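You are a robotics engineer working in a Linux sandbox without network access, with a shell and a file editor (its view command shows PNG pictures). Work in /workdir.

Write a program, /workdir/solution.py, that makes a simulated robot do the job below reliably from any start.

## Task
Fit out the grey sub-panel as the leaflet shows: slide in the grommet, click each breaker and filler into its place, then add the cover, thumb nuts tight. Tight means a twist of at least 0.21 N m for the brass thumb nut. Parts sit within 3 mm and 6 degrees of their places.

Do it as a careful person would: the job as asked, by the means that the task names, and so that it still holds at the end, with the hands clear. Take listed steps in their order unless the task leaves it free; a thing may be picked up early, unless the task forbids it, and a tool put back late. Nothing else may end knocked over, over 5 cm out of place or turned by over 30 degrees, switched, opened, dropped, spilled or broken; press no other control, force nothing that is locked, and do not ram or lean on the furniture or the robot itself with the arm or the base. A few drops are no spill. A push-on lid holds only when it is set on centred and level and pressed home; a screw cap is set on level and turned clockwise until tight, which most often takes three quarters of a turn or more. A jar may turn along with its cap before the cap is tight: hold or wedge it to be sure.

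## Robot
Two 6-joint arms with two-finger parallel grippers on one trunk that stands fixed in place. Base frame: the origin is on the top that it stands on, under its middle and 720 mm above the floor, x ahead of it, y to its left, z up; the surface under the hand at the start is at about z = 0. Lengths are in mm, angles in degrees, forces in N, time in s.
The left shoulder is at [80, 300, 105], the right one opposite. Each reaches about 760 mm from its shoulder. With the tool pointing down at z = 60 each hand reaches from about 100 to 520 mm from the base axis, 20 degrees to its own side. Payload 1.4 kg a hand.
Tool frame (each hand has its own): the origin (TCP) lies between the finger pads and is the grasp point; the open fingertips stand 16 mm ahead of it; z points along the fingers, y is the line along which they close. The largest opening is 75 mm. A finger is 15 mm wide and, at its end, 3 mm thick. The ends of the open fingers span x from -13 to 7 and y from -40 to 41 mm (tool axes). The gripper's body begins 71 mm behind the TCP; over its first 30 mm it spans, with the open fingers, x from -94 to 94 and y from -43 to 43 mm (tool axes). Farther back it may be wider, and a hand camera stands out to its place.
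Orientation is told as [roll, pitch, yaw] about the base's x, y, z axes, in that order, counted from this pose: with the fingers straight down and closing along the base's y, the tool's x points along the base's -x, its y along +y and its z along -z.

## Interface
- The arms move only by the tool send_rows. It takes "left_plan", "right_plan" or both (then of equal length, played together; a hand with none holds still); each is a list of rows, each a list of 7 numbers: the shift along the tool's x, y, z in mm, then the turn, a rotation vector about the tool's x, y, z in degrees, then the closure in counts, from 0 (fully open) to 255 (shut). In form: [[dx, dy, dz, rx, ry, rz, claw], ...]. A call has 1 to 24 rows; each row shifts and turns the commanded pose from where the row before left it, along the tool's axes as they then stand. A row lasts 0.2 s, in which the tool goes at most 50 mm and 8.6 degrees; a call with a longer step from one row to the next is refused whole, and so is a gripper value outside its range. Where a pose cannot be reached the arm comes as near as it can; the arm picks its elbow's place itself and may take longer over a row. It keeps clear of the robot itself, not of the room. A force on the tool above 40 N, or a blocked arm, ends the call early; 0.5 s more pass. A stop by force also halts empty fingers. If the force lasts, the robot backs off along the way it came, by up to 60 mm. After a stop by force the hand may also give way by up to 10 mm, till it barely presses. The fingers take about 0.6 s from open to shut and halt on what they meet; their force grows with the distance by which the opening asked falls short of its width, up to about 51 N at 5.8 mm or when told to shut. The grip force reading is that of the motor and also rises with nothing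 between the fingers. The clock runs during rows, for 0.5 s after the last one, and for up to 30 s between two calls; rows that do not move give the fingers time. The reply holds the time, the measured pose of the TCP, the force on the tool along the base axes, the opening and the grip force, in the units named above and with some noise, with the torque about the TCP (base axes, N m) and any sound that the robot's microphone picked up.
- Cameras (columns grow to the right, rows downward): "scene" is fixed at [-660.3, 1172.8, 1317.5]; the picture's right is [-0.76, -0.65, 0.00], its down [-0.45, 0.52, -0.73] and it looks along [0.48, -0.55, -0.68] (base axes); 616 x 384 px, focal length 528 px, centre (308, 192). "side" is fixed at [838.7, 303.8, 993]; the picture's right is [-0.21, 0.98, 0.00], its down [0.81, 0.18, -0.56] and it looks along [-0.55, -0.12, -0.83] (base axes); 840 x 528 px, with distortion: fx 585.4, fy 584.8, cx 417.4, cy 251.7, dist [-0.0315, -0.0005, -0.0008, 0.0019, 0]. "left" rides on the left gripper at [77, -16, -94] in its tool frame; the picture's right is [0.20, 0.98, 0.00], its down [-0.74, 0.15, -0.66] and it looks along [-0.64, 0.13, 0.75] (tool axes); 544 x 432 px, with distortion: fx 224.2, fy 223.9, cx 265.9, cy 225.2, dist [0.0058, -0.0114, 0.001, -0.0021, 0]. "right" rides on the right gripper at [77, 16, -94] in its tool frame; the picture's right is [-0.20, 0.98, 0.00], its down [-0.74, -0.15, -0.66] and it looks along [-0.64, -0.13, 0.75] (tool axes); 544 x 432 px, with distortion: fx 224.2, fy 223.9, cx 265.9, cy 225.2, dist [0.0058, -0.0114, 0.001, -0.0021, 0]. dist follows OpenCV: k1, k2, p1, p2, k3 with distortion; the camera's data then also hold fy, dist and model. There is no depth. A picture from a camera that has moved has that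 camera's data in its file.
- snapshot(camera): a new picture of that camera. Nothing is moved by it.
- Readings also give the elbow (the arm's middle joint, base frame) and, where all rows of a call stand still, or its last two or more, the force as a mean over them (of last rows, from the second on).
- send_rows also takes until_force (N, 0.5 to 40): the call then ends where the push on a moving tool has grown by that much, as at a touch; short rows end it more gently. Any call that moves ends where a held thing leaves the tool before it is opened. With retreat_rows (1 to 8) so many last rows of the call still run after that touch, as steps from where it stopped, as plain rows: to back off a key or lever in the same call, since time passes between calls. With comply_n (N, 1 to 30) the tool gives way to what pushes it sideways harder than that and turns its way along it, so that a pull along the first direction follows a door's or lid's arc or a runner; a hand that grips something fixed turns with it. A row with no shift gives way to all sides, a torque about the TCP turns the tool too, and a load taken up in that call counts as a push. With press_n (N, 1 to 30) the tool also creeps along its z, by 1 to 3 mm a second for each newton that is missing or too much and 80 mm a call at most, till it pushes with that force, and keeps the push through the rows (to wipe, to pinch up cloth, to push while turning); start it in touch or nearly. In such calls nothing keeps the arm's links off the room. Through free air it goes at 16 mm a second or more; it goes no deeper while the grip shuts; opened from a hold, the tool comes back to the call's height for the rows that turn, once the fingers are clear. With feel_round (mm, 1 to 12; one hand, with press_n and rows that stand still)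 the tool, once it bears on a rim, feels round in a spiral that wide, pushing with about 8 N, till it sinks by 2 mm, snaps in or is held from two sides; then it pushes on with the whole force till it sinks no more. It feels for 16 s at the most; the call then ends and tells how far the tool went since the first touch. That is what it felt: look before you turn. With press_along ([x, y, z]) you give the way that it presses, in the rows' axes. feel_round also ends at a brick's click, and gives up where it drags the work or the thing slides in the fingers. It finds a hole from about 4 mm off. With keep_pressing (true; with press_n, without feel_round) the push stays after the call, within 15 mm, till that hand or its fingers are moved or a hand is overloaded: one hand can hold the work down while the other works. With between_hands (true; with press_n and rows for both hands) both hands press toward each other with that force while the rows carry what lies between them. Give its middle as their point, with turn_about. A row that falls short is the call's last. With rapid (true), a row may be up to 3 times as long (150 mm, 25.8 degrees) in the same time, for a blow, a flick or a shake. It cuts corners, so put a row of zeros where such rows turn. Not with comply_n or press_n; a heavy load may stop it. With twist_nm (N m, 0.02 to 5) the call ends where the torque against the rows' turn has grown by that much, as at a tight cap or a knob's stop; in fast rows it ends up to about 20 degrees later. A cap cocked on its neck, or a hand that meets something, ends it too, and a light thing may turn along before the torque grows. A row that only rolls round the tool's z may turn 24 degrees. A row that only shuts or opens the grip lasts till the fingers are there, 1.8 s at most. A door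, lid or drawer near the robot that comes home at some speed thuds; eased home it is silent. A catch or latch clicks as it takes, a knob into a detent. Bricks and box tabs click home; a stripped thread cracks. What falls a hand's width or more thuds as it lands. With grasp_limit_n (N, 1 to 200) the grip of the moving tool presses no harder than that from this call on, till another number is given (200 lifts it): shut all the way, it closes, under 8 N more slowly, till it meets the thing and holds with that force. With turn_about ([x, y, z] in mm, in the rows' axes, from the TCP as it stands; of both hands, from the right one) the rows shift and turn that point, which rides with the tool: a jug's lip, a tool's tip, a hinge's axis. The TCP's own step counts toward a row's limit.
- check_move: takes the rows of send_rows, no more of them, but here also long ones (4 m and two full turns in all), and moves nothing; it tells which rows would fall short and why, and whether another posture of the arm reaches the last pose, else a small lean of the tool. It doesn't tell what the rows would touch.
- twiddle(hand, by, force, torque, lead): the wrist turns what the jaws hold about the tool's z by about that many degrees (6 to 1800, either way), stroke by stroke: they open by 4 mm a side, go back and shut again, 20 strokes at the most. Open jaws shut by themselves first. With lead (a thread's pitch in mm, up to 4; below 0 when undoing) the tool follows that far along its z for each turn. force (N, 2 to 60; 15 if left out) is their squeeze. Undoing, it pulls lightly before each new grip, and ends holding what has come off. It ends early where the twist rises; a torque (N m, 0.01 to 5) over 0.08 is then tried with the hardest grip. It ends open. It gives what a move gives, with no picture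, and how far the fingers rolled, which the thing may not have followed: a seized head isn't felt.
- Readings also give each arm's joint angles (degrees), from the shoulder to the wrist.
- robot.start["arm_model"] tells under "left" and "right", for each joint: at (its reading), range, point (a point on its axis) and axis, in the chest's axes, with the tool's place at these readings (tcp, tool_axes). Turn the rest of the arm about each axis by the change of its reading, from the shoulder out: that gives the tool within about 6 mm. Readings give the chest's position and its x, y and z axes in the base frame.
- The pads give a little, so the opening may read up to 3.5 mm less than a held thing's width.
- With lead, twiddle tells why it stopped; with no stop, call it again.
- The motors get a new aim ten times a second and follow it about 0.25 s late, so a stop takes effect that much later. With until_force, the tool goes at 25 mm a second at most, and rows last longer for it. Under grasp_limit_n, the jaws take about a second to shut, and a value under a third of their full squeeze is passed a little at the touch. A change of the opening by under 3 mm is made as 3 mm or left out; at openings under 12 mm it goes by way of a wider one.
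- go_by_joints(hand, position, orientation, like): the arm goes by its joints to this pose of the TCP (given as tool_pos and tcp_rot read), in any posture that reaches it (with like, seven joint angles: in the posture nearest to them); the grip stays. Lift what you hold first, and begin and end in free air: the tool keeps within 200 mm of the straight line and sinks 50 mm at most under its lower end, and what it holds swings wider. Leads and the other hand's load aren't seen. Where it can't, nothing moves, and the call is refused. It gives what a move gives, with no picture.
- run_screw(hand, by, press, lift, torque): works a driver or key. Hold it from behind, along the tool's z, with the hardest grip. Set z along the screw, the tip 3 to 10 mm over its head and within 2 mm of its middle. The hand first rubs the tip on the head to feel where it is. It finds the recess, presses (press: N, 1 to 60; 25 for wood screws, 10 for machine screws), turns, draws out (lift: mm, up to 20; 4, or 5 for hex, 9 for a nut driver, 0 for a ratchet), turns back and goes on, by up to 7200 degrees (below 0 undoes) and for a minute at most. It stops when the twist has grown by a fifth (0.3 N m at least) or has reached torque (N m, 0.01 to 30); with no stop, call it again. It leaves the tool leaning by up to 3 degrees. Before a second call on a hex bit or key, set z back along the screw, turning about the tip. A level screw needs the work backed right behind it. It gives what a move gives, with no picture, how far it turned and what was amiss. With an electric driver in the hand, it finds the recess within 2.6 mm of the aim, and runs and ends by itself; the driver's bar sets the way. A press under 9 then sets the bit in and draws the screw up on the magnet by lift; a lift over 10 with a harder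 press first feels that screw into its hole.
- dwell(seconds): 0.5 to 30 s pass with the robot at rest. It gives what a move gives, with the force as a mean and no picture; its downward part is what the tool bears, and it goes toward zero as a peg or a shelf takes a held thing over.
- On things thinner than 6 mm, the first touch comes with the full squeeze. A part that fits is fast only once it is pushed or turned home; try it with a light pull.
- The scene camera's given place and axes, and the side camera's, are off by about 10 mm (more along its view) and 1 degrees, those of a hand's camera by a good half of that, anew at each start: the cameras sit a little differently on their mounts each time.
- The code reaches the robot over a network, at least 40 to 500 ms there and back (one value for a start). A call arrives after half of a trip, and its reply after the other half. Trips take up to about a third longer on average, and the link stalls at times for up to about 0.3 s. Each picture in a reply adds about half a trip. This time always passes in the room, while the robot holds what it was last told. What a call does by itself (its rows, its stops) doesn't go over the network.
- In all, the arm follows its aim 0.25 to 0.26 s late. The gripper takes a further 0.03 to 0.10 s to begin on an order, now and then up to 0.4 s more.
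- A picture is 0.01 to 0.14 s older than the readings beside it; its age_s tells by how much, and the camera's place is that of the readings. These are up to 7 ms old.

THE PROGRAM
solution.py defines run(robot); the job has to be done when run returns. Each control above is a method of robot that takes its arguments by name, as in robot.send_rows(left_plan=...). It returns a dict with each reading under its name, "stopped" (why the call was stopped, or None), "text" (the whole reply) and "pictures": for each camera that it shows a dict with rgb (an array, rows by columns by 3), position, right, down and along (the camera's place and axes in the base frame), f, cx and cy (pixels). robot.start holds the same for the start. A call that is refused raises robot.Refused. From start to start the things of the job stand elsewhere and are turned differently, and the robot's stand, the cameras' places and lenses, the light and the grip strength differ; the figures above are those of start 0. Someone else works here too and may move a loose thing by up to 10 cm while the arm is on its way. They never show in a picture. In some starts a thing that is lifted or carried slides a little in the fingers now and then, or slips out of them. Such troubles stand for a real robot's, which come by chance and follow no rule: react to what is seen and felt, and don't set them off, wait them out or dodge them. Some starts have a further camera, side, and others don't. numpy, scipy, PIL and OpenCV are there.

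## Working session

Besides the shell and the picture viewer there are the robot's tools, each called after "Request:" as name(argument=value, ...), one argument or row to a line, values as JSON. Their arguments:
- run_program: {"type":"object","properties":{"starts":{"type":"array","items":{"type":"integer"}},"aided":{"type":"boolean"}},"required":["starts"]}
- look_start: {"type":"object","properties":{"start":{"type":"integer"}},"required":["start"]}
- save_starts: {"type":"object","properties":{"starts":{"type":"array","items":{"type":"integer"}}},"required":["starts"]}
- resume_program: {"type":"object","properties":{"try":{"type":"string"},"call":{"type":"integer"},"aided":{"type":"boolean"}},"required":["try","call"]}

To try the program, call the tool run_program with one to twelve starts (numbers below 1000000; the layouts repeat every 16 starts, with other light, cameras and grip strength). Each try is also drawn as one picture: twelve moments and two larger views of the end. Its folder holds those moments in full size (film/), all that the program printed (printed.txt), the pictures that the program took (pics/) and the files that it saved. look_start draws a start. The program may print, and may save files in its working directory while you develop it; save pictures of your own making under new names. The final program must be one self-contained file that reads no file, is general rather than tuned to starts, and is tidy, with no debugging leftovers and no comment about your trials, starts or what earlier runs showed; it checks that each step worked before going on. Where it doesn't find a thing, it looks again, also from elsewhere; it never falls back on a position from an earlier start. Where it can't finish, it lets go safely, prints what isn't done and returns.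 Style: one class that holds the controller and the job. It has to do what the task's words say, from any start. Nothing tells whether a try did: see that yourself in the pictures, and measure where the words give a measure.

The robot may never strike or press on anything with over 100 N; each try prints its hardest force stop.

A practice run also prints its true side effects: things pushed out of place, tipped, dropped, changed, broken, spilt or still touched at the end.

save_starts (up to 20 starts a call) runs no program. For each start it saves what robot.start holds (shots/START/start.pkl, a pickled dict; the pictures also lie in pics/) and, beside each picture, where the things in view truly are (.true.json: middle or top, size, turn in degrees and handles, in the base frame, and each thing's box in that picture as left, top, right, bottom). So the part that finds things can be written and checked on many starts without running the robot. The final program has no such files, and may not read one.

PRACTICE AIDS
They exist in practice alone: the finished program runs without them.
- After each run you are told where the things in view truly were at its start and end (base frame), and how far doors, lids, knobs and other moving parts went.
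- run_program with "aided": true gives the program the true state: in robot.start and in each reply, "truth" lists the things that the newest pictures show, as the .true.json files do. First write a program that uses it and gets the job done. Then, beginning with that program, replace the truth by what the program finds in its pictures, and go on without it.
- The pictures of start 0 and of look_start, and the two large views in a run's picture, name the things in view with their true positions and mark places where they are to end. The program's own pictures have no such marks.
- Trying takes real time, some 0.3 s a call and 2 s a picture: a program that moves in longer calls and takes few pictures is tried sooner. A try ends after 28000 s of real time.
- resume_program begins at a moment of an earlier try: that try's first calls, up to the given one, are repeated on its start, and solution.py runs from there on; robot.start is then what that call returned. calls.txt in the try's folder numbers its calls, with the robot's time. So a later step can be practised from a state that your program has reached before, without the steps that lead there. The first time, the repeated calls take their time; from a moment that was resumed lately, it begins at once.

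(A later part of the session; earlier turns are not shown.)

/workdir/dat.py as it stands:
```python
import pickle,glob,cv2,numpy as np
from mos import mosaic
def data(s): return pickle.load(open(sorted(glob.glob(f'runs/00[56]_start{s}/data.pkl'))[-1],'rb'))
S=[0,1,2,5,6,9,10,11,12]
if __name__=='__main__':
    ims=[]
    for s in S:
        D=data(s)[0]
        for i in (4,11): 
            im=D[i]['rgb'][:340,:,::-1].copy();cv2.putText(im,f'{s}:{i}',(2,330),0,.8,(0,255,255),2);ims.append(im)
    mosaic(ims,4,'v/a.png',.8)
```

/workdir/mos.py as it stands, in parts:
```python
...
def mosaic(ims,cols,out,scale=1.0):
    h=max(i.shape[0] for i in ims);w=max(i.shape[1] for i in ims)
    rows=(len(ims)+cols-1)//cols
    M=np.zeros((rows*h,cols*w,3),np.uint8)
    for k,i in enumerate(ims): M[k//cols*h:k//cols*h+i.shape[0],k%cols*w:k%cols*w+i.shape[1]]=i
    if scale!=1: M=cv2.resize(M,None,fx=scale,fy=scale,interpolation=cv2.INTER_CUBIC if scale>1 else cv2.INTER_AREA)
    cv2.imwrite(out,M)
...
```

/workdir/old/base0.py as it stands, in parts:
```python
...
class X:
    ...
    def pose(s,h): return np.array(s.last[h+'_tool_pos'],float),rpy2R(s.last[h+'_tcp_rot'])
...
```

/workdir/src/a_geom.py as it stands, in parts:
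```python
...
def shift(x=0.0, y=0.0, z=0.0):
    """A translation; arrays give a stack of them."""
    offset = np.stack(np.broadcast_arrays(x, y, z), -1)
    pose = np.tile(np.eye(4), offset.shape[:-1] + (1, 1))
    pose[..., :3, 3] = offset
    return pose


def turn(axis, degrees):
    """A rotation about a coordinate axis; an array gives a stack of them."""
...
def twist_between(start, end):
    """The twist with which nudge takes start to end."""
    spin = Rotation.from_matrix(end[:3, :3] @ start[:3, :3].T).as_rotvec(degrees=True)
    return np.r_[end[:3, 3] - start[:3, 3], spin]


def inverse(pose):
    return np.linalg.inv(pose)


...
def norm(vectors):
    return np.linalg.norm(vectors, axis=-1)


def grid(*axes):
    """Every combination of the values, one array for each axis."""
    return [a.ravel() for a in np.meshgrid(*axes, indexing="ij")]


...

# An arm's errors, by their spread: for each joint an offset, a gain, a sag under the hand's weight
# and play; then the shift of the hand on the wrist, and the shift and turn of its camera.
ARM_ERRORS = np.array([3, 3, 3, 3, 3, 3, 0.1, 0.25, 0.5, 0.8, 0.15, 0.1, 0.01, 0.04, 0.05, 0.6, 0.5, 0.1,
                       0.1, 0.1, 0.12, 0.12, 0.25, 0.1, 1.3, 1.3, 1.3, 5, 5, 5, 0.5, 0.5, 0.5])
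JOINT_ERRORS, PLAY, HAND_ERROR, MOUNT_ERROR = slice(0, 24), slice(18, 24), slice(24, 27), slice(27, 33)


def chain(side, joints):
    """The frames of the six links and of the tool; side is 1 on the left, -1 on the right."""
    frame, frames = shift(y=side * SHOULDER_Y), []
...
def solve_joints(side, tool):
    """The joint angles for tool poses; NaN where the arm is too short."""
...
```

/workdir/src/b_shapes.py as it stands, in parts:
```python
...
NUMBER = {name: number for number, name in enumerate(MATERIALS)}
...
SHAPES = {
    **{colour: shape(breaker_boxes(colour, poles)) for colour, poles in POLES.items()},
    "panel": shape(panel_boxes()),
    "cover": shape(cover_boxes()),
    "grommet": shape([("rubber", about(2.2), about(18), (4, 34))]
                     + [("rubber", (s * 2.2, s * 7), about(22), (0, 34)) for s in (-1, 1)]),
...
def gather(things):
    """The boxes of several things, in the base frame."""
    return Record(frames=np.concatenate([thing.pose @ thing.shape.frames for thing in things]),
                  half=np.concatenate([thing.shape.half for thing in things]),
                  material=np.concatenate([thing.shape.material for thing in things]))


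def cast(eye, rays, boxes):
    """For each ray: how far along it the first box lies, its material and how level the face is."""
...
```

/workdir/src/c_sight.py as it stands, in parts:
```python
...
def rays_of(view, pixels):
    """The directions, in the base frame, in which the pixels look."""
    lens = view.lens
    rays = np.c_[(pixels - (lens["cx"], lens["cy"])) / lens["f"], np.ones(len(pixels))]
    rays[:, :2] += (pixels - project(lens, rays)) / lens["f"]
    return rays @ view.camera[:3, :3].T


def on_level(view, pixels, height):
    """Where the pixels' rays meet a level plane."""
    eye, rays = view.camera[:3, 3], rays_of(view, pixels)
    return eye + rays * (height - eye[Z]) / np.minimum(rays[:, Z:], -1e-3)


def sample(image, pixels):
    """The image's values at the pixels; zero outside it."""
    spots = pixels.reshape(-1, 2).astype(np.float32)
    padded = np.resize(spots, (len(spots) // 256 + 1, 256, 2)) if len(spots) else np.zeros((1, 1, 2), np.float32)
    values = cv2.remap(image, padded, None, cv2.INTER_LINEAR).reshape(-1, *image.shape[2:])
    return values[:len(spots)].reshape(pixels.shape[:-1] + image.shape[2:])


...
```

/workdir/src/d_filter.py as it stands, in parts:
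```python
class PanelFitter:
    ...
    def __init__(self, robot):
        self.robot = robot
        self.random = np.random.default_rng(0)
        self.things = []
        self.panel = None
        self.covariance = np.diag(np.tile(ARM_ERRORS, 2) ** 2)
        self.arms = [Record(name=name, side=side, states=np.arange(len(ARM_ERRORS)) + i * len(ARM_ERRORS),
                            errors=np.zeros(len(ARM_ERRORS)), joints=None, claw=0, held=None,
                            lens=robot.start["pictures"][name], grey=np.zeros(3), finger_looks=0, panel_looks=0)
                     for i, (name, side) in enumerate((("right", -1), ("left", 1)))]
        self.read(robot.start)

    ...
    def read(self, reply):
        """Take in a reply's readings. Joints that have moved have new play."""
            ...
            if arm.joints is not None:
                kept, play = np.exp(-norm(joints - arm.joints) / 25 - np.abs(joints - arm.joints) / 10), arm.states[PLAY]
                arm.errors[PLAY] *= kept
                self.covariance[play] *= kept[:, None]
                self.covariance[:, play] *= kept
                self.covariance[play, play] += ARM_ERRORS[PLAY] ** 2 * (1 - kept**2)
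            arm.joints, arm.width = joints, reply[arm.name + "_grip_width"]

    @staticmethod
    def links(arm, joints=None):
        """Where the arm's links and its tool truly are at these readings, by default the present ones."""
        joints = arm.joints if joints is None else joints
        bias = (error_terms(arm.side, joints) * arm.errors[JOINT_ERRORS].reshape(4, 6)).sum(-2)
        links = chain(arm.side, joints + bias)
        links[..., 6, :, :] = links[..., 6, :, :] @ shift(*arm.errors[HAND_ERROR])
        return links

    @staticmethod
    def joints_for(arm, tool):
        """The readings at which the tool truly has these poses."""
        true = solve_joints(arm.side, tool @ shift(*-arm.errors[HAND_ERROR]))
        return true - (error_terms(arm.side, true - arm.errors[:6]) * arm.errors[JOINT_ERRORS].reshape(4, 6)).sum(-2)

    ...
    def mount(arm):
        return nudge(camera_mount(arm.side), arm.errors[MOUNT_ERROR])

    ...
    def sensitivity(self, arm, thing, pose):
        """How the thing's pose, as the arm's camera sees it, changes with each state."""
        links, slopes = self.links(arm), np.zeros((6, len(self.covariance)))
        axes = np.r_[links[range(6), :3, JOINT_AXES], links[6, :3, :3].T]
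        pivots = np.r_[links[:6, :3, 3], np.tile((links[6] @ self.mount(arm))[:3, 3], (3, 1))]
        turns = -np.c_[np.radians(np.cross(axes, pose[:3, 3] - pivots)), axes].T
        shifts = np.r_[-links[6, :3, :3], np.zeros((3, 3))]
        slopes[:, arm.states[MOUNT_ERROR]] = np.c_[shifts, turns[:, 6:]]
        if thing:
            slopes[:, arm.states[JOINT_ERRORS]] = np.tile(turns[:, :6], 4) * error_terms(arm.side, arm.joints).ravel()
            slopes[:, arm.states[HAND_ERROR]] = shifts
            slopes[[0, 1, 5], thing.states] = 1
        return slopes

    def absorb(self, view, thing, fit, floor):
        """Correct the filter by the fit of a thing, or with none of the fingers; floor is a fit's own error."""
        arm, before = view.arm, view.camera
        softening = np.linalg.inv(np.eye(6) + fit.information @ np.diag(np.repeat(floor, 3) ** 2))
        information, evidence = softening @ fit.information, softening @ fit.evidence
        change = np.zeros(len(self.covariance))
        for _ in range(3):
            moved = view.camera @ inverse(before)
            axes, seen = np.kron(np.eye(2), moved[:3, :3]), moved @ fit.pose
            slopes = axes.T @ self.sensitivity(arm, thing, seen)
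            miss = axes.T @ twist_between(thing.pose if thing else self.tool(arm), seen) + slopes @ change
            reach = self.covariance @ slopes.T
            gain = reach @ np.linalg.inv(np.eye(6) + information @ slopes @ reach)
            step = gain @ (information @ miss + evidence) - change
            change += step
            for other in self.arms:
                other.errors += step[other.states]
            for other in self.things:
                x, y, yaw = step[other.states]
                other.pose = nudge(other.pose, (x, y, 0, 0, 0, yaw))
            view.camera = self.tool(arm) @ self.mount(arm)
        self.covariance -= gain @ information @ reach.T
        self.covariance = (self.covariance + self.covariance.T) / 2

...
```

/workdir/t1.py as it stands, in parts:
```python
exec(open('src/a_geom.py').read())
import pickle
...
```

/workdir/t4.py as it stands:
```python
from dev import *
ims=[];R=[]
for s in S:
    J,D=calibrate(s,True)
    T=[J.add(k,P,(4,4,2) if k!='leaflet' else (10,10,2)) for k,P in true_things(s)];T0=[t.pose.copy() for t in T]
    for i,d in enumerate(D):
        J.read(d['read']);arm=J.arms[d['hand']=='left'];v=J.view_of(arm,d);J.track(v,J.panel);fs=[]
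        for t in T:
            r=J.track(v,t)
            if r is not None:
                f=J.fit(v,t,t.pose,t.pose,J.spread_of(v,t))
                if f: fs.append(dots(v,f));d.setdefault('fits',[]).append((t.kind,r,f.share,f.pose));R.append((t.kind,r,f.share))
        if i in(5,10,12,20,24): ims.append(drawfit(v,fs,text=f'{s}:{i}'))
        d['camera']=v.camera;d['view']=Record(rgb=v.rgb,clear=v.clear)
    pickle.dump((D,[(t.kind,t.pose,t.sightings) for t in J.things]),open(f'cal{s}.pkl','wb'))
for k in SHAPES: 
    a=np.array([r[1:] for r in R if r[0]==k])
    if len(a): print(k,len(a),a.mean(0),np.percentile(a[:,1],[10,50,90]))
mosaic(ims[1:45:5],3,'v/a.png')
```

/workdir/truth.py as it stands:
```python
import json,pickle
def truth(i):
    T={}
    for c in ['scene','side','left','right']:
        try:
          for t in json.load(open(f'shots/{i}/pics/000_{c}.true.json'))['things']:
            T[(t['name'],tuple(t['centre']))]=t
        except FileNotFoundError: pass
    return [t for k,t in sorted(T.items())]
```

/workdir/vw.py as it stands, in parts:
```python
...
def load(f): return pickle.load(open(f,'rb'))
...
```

```bash
cd /workdir; export OMP_NUM_THREADS=1 OPENBLAS_NUM_THREADS=1; python3 - <<'EOF'
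s=open('src/a_geom.py').read()
a=s.index("# An arm's errors");b=s.index("JOINT_ERRORS, PLAY")
s=s[:a]+'''# An arm's errors, by their spread: for each joint an offset, a gain, a sag under the hand's weight
# and play; then the shift of the hand on the wrist, and the shift and turn of its camera.
ARM_ERRORS = np.array([3, 3, 3, 3, 3, 3,
                       0.1, 0.25, 0.15, 0.15, 0.1, 0.1,
                       0.01, 0.07, 0.04, 0.8, 1.3, 0.1,
                       0.1, 0.04, 0.06, 0.08, 0.1, 0.05,
                       0.8, 0.8, 0.8, 5, 5, 5, 0.5, 0.5, 0.5])
TRUNK_ERRORS = np.array([4, 0.15, 1.2])  # Its height, roll and pitch over the table.
'''+s[b:]
open('src/a_geom.py','w').write(s)
s=open('src/d_filter.py').read()
s=s.replace("np.diag(np.tile(ARM_ERRORS, 2) ** 2)","np.diag(np.r_[TRUNK_ERRORS, ARM_ERRORS, ARM_ERRORS] ** 2)\n        self.trunk_errors = np.zeros(3)").replace("states=np.arange(len(ARM_ERRORS)) + i * len(ARM_ERRORS)","states=3 + np.arange(len(ARM_ERRORS)) + i * len(ARM_ERRORS)")
s=s.replace('''    @staticmethod
    def links(arm, joints=None):''','''    def trunk(self):
        height, roll, pitch = self.trunk_errors
        return shift(z=height) @ turn(X, roll) @ turn(Y, pitch)

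    def links(self, arm, joints=None):''').replace("links = chain(arm.side, joints + bias)","links = self.trunk() @ chain(arm.side, joints + bias)")
s=s.replace('''    @staticmethod
    def joints_for(arm, tool):''','''    def joints_for(self, arm, tool):''').replace("solve_joints(arm.side, tool @ shift(*-arm","solve_joints(arm.side, inverse(self.trunk()) @ tool @ shift(*-arm")
s=s.replace('''links[6, :3, :3].T]
        pivots = np.r_[links[:6, :3, 3], np.tile((links[6] @ self.mount(arm))[:3, 3], (3, 1))]''','''links[6, :3, :3].T, np.eye(3)[:2]]
        pivots = np.r_[links[:6, :3, 3], np.tile((links[6] @ self.mount(arm))[:3, 3], (3, 1)), np.zeros((2, 3))]''').replace("np.c_[shifts, turns[:, 6:]]","np.c_[shifts, turns[:, 6:9]]")
s=s.replace("            slopes[[0, 1, 5], thing.states] = 1\n","            slopes[Z, 0], slopes[:, 1:3] = -1, turns[:, 9:]\n            slopes[[0, 1, 5], thing.states] = 1\n")
s=s.replace("            for other in self.arms:\n                other.errors","            self.trunk_errors += step[:3]\n            for other in self.arms:\n                other.errors")
open('src/d_filter.py','w').write(s)
s=open('t4.py').read().replace("    pickle.dump((D,","    W=np.array([twist_between(a,t.pose) for a,t in zip(T0,T) if t.kind!='leaflet' and t.sightings]);print('   vs truth',W.mean(0)[:2],W.std(0)[:2],J.trunk_errors,[(t.kind,t.sightings) for t in T if t.sightings==0],[twist_between(a,t.pose)[[0,1,5]] for a,t in zip(T0,T) if t.kind=='leaflet'])\n    pickle.dump((D,")
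open('t4.py','w').write(s)
EOF
time python3 t4.py | grep -v '^   \['
cat > t11.py <<'EOF'
from dev import *
C={}
for s in S:
    D,T=pickle.load(open(f'cal{s}.pkl','rb'));th=[Record(kind=k,shape=SHAPES[k],pose=P) for k,P,n in T]
    B=gather(th+[FIXTURES])
    for d in D[2:]:
        v=Record(lens=d,camera=d['camera'],clear=d['view'].clear);x,y=grid(np.arange(2,544,3.),np.arange(2,350,3.));u=np.c_[x,y]
        t,m,l=cast(v.camera[:3,3],rays_of(v,u),B);P=on_level(v,u,0);ok=(sample(v.clear,u)>.99)&(norm(P-v.camera[:3,3])<420)&(P[:,0]>-20)&(P[:,0]<500)&(np.abs(P[:,1]-th[0].pose[1,3])<640)
        M=m.reshape(181,-1).astype(np.uint8);ok&=(cv2.erode(M,np.ones((3,3)))==cv2.dilate(M,np.ones((3,3)))).ravel()
        c=sample(cv2.GaussianBlur(d['view'].rgb,(0,0),1),u)
        for k,n in NUMBER.items():
            a=c[ok&(m==n)];C.setdefault(k,[]).append(a[np.random.permutation(len(a))[:200]])
C={k:np.vstack(a) for k,a in C.items()};pickle.dump(C,open('colours.pkl','wb'))
ims=[]
for k in['wood','body','rubber','yellow','brass','red','green','blue','white','plate']:
    a=C[k];f=a@OPPONENTS.T;L=f[:,0]+.05;ch=f[:,1:]/L[:,None];im=np.full((300,640,3),255,np.uint8)
    for (p,q),l,c in list(zip(ch,f[:,0],a))[::len(a)//4000+1]:
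        col=tuple(int(x) for x in np.clip(c[::-1]*255,0,235));cv2.circle(im,(int(140+p*130),int(150-q*160)),1,col,-1);cv2.circle(im,(int(460+p*130),int(295-l*290)),1,col,-1)
    for p in(-.5,0,.5,1): cv2.line(im,(int(140+p*130),0),(int(140+p*130),300),(0,0,0));cv2.line(im,(int(460+p*130),0),(int(460+p*130),300),(0,0,0))
    cv2.line(im,(0,150),(640,150),(0,0,0));cv2.putText(im,k,(2,20),0,.6,(0,0,0),2);ims.append(im)
    print(k,len(a),*[np.percentile(x,[2,10,50,90,98]) for x in(f[:,0],ch[:,0],ch[:,1])])
mosaic(ims,3,'v/a.png',.75)
EOF
python3 t11.py
```

```text
0 r8.7/1.3 r3.8/1.0 r1.5/0.1 r2.7/0.2 r1.2/0.2 r2.5/0.3 r2.6/0.2 l24.6/3.1
   vs truth [ 0.87 -2.37] [3.62 2.12] [-1.7  -0.19 -0.82] [('nut', 0)] [array([ 3.26, -5.25, -1.04])]
1 r6.3/1.4 r3.6/0.2 r2.4/0.6 r3.4/0.3 r0.7/0.2 r1.2/0.2 r1.4/0.1 r1.7/0.2 r1.3/0.2 l6.4/3.8 l3.0/0.8 l2.6/0.4 l0.7/0.0 l1.6/0.2 l0.3/0.1 l5.6/0.5 l4.6/0.3
   vs truth [-2.03 -3.07] [4.69 2.24] [-1.07 -0.16 -1.44] [] []
2 l11.9/1.4 r18.4/3.3 r3.5/0.4 r5.9/0.3 r0.6/0.1 r0.2/0.0 r1.8/0.1 l2.9/0.5 l1.8/0.3 l1.7/0.1 l1.4/0.5 l0.3/0.1 l0.5/0.1
   vs truth [2.9  1.99] [3.74 1.35] [-5.09  0.06 -1.19] [('blue', 0), ('red', 0)] [array([4.89, 4.56, 1.08])]
5 r2.5/0.7 r4.5/0.3 r0.7/0.2 r0.3/0.2 r1.2/0.1 r1.4/0.2 r1.1/0.2 r1.9/0.3 r2.3/0.3 r1.8/0.2 r0.5/0.2 l13.6/2.0 l2.4/0.2 l2.5/0.1 l1.4/0.1 l1.1/0.2 l2.9/0.3
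   vs truth [-0.96  1.52] [2.05 0.68] [-2.85 -0.04 -0.92] [('blue', 0), ('leaflet', 0)] [array([0., 0., 0.])]
6 r2.0/2.4 r2.4/0.2 r3.0/0.3 r3.9/0.8 r2.2/0.3 r2.0/0.2 r3.4/0.3 l7.5/2.7 l5.5/0.6 l2.7/0.4 l0.7/0.1 l0.8/0.1 l1.1/0.3 l1.0/0.2
   vs truth [-0.81  4.02] [5.83 2.58] [-4.72 -0.1  -1.34] [] [array([1.22, 7.98, 1.24])]
9 r6.3/2.6 r8.2/3.1 r3.4/0.4 r1.7/0.2 r0.4/0.2 r1.1/0.1 r0.8/0.2 l22.9/3.4 l0.1/0.0 l0.1/0.0 l0.1/0.0 l0.7/0.1 l0.7/0.0
   vs truth [-12.65  -0.85] [3.39 2.16] [-6.34 -0.05 -1.32] [('grommet', 0), ('yellow', 0)] []
10 r15.8/2.9 r0.6/0.1 r2.7/0.3 r0.3/0.0 r0.3/0.1 r0.2/0.1 l7.4/2.5 l4.1/0.6 l0.1/0.1 l1.2/0.2 l1.7/0.1 l0.3/0.1 l1.1/0.4
   vs truth [ 1.35 -2.96] [3.08 1.64] [-1.56 -0.05 -0.62] [('leaflet', 0)] [array([0., 0., 0.])]
11 r29.3/0.6 r4.3/1.2 r2.1/0.3 r0.5/0.3 r0.9/0.1 r1.1/0.2 r0.8/0.2 r3.0/0.3 l22.6/3.6 l0.2/0.0 l1.9/0.3 l0.9/0.3 l0.5/0.2 l1.2/0.2
   vs truth [-4.84 -0.19] [1.43 0.85] [-2.26 -0.13 -1.28] [('nut', 0), ('red', 0)] []
12 r20.3/2.2 r1.7/0.3 r2.4/0.7 r2.7/0.3 l11.9/2.7 l1.0/0.1 l6.9/1.0 l0.7/0.3 l0.9/0.1
   vs truth [-5.19 -3.22] [3.81 1.7 ] [-4.93 -0.01 -1.16] [] [array([-4.22, -5.89, -0.44])]
green 52 [0.96 0.7 ] [0.54 0.71 0.89]
red 26 [0.81 0.68] [0.28 0.74 0.91]
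blue 122 [0.81 0.68] [0.26 0.76 0.9 ]
yellow 118 [0.98 0.78] [0.61 0.79 0.93]
white 65 [0.98 0.77] [0.55 0.79 0.95]
cover 96 [1.   0.85] [0.68 0.87 0.96]
grommet 33 [0.91 0.68] [0.54 0.7  0.85]
nut 45 [0.82 0.61] [0.44 0.62 0.74]
leaflet 6 [1.   0.81] [0.75 0.79 0.91]
wood 46200 [0.21 0.3  0.45 0.58 0.66] [0.11 0.17 0.27 0.34 0.37] [-0.01 -0.    0.01  0.02  0.03]
body 24128 [0.04 0.1  0.28 0.42 0.5 ] [-0.08 -0.06 -0.03  0.17  0.3 ] [-0.04 -0.02 -0.01  0.    0.02]
rubber 6599 [0.04 0.11 0.21 0.31 0.36] [-0.1  -0.08 -0.05 -0.01  0.2 ] [-0.04 -0.02 -0.01  0.    0.01]
yellow 3834 [0.16 0.31 0.67 0.78 0.82] [0.03 0.11 0.27 0.88 0.98] [0.01 0.03 0.06 0.23 0.28]
brass 2364 [0.18 0.32 0.61 0.74 0.78] [-0.    0.11  0.33  0.74  0.99] [-0.01  0.01  0.06  0.14  0.19]
red 1515 [0.11 0.17 0.41 0.58 0.68] [0.02 0.29 0.77 1.3  1.47] [-0.77 -0.57 -0.35 -0.16 -0.02]
green 2463 [0.05 0.12 0.4  0.64 0.65] [-0.38 -0.27 -0.15  0.04  0.16] [0.07 0.19 0.36 0.73 0.86]
blue 3644 [0.16 0.25 0.54 0.69 0.75] [-1.02 -0.86 -0.5  -0.3  -0.04] [-0.12 -0.1  -0.06 -0.04 -0.01]
white 2920 [0.41 0.61 0.8  0.93 0.99] [-0.13 -0.12 -0.04  0.05  0.06] [-0.02 -0.01  0.    0.01  0.02]
plate 22944 [0.48 0.59 0.7  0.8  0.85] [-0.13 -0.12 -0.07  0.    0.02] [-0.02 -0.01 -0.    0.01  0.02]
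real	0m55.385s
user	0m49.971s
sys	0m2.640s
```

View /workdir/v/a.png

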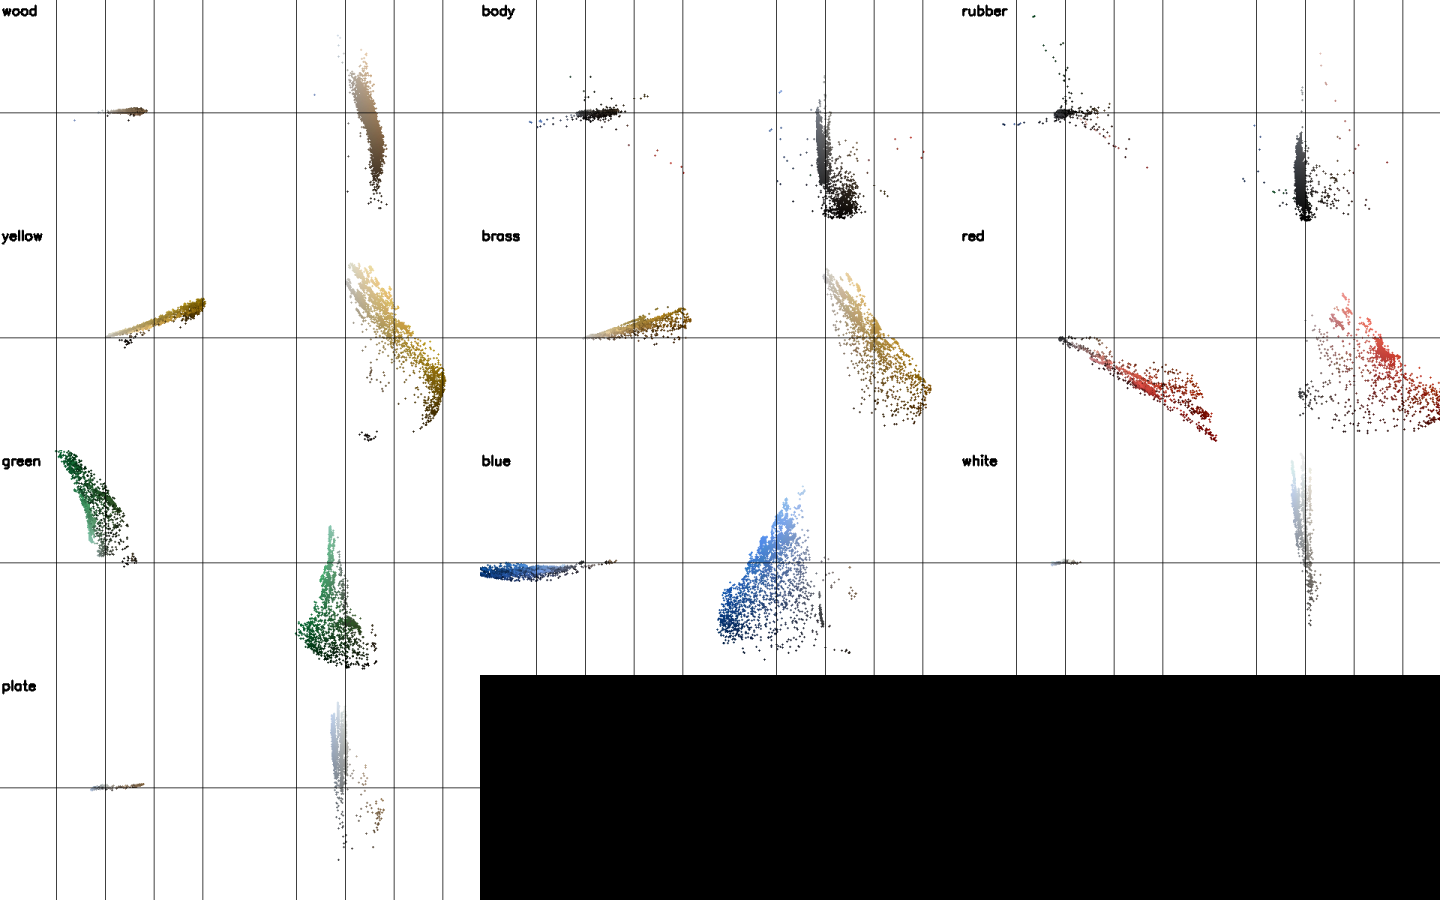

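```bash
cd /workdir; ls; wc -l src/*; cat src/a_geom.py
```

```text
cal0.pkl
cal1.pkl
cal10.pkl
cal11.pkl
cal12.pkl
cal2.pkl
cal5.pkl
cal6.pkl
cal9.pkl
colours.pkl
dat.py
dev.py
gather.py
meas.pkl
mos.py
old
pics
runs
shots
solution.py
src
start0
t1.py
t10.py
t11.py
t2.py
t3.py
t4.py
t5.py
t6.py
t7.py
t8.py
t9.py
truth.py
v
vw.py
zm.py
  118 src/a_geom.py
  162 src/b_shapes.py
  150 src/c_sight.py
  138 src/d_filter.py
   96 src/e_look.py
  664 total
"""Fit out the sub-panel: grommet, breakers and fillers, cover and thumb nuts.

Lengths are in mm and angles in degrees; a pose is a 4 x 4 matrix. The hand cameras
find the things and, in the same filter, the errors of the arms' own readings.
"""
import itertools
from types import SimpleNamespace as Record

import cv2
import numpy as np
from scipy.spatial.transform import Rotation

X, Y, Z = 0, 1, 2


def shift(x=0.0, y=0.0, z=0.0):
    """A translation; arrays give a stack of them."""
    offset = np.stack(np.broadcast_arrays(x, y, z), -1)
    pose = np.tile(np.eye(4), offset.shape[:-1] + (1, 1))
    pose[..., :3, 3] = offset
    return pose


def turn(axis, degrees):
    """A rotation about a coordinate axis; an array gives a stack of them."""
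    angle = np.radians(degrees)
    pose = np.tile(np.eye(4), np.shape(angle) + (1, 1))
    i, j = (axis + 1) % 3, (axis + 2) % 3
    pose[..., i, i] = pose[..., j, j] = np.cos(angle)
    pose[..., j, i] = np.sin(angle)
    pose[..., i, j] = -np.sin(angle)
    return pose


def nudge(pose, twist):
    """The pose shifted, and turned about its own origin, along its parent's axes."""
    twist = np.asarray(twist, float)
    moved = shift(*(pose[:3, 3] + twist[..., :3]).T)
    moved[..., :3, :3] = Rotation.from_rotvec(twist[..., 3:], degrees=True).as_matrix() @ pose[:3, :3]
    return moved


def twist_between(start, end):
    """The twist with which nudge takes start to end."""
    spin = Rotation.from_matrix(end[:3, :3] @ start[:3, :3].T).as_rotvec(degrees=True)
    return np.r_[end[:3, 3] - start[:3, 3], spin]


def inverse(pose):
    return np.linalg.inv(pose)


def carry(pose, points):
    """Points of the pose's frame, told in its parent's."""
    return points @ np.swapaxes(pose[..., :3, :3], -1, -2) + pose[..., None, :3, 3]


def norm(vectors):
    return np.linalg.norm(vectors, axis=-1)


def grid(*axes):
    """Every combination of the values, one array for each axis."""
    return [a.ravel() for a in np.meshgrid(*axes, indexing="ij")]


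# The arms: six turning joints, each after a fixed step from the one before.
DOWN = turn(Y, 180)
JOINT_AXES = (Z, Y, Y, Y, X, Z)
JOINT_STEPS = shift(*np.transpose([(60, 0, 105), (20, 0, 0), (0, 0, 264), (245, 0, 60), (0, 0, -74), (0, 0, 0)]))
WRIST_TO_TOOL = DOWN @ shift(44, 0, 166.3)
JOINT_LOW = np.array([-144, -84, -84, -170, -84, -114])
JOINT_HIGH = np.array([144, 110, 81, -4.5, 84, 114])
SHOULDER_Y = 300

# An arm's errors, by their spread: for each joint an offset, a gain, a sag under the hand's weight
# and play; then the shift of the hand on the wrist, and the shift and turn of its camera.
ARM_ERRORS = np.array([3, 3, 3, 3, 3, 3,
                       0.1, 0.25, 0.15, 0.15, 0.1, 0.1,
                       0.01, 0.07, 0.04, 0.8, 1.3, 0.1,
                       0.1, 0.04, 0.06, 0.08, 0.1, 0.05,
                       0.8, 0.8, 0.8, 5, 5, 5, 0.5, 0.5, 0.5])
TRUNK_ERRORS = np.array([4, 0.15, 1.2])  # Its height, roll and pitch over the table.
JOINT_ERRORS, PLAY, HAND_ERROR, MOUNT_ERROR = slice(0, 24), slice(18, 24), slice(24, 27), slice(27, 33)


def chain(side, joints):
    """The frames of the six links and of the tool; side is 1 on the left, -1 on the right."""
    frame, frames = shift(y=side * SHOULDER_Y), []
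    for i, axis in enumerate(JOINT_AXES):
        frame = frame @ JOINT_STEPS[i] @ turn(axis, joints[..., i])
        frames.append(frame)
    return np.stack(frames + [frame @ WRIST_TO_TOOL], -3)


def solve_joints(side, tool):
    """The joint angles for tool poses; NaN where the arm is too short."""
    wrist = shift(-60, -side * SHOULDER_Y, -105) @ tool @ inverse(WRIST_TO_TOOL)
    swing = np.arctan2(wrist[..., Y, 3], wrist[..., X, 3])
    wrist = turn(Z, -np.degrees(swing)) @ wrist
    pitch = np.arctan2(wrist[..., X, Z], wrist[..., Z, Z])
    roll = -np.arcsin(np.clip(wrist[..., Y, Z], -1, 1))
    spin = np.arctan2(wrist[..., Y, X], wrist[..., Y, Y])
    out, up = wrist[..., X, 3] - 20 + 74 * np.sin(pitch), wrist[..., Z, 3] + 74 * np.cos(pitch)
    upper, fore, span = 264, np.hypot(245, 60), np.hypot(out, up)
    with np.errstate(invalid="ignore"):
        lean = np.arctan2(out, up) - np.arccos((upper**2 + span**2 - fore**2) / (2 * upper * span))
        bend = np.arctan2(245, -60) - np.arccos((upper**2 + fore**2 - span**2) / (2 * upper * fore))
    return np.degrees(np.stack([swing, lean, bend, pitch - lean - bend, roll, spin], -1))


def error_terms(side, joints):
    """What each joint's offset, gain, sag and play is multiplied by at these joint angles."""
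    links = chain(side, joints)
    levers = carry(links[..., 6, :, :], np.array([[-40.0, 0, -110]])) - links[..., :6, :3, 3]
    axes = np.stack([links[..., i, :3, axis] for i, axis in enumerate(JOINT_AXES)], -2)
    ones = np.ones_like(joints)
    return np.stack([ones, np.radians(joints), np.cross(axes, levers)[..., Z] / -100, ones], -2)
```

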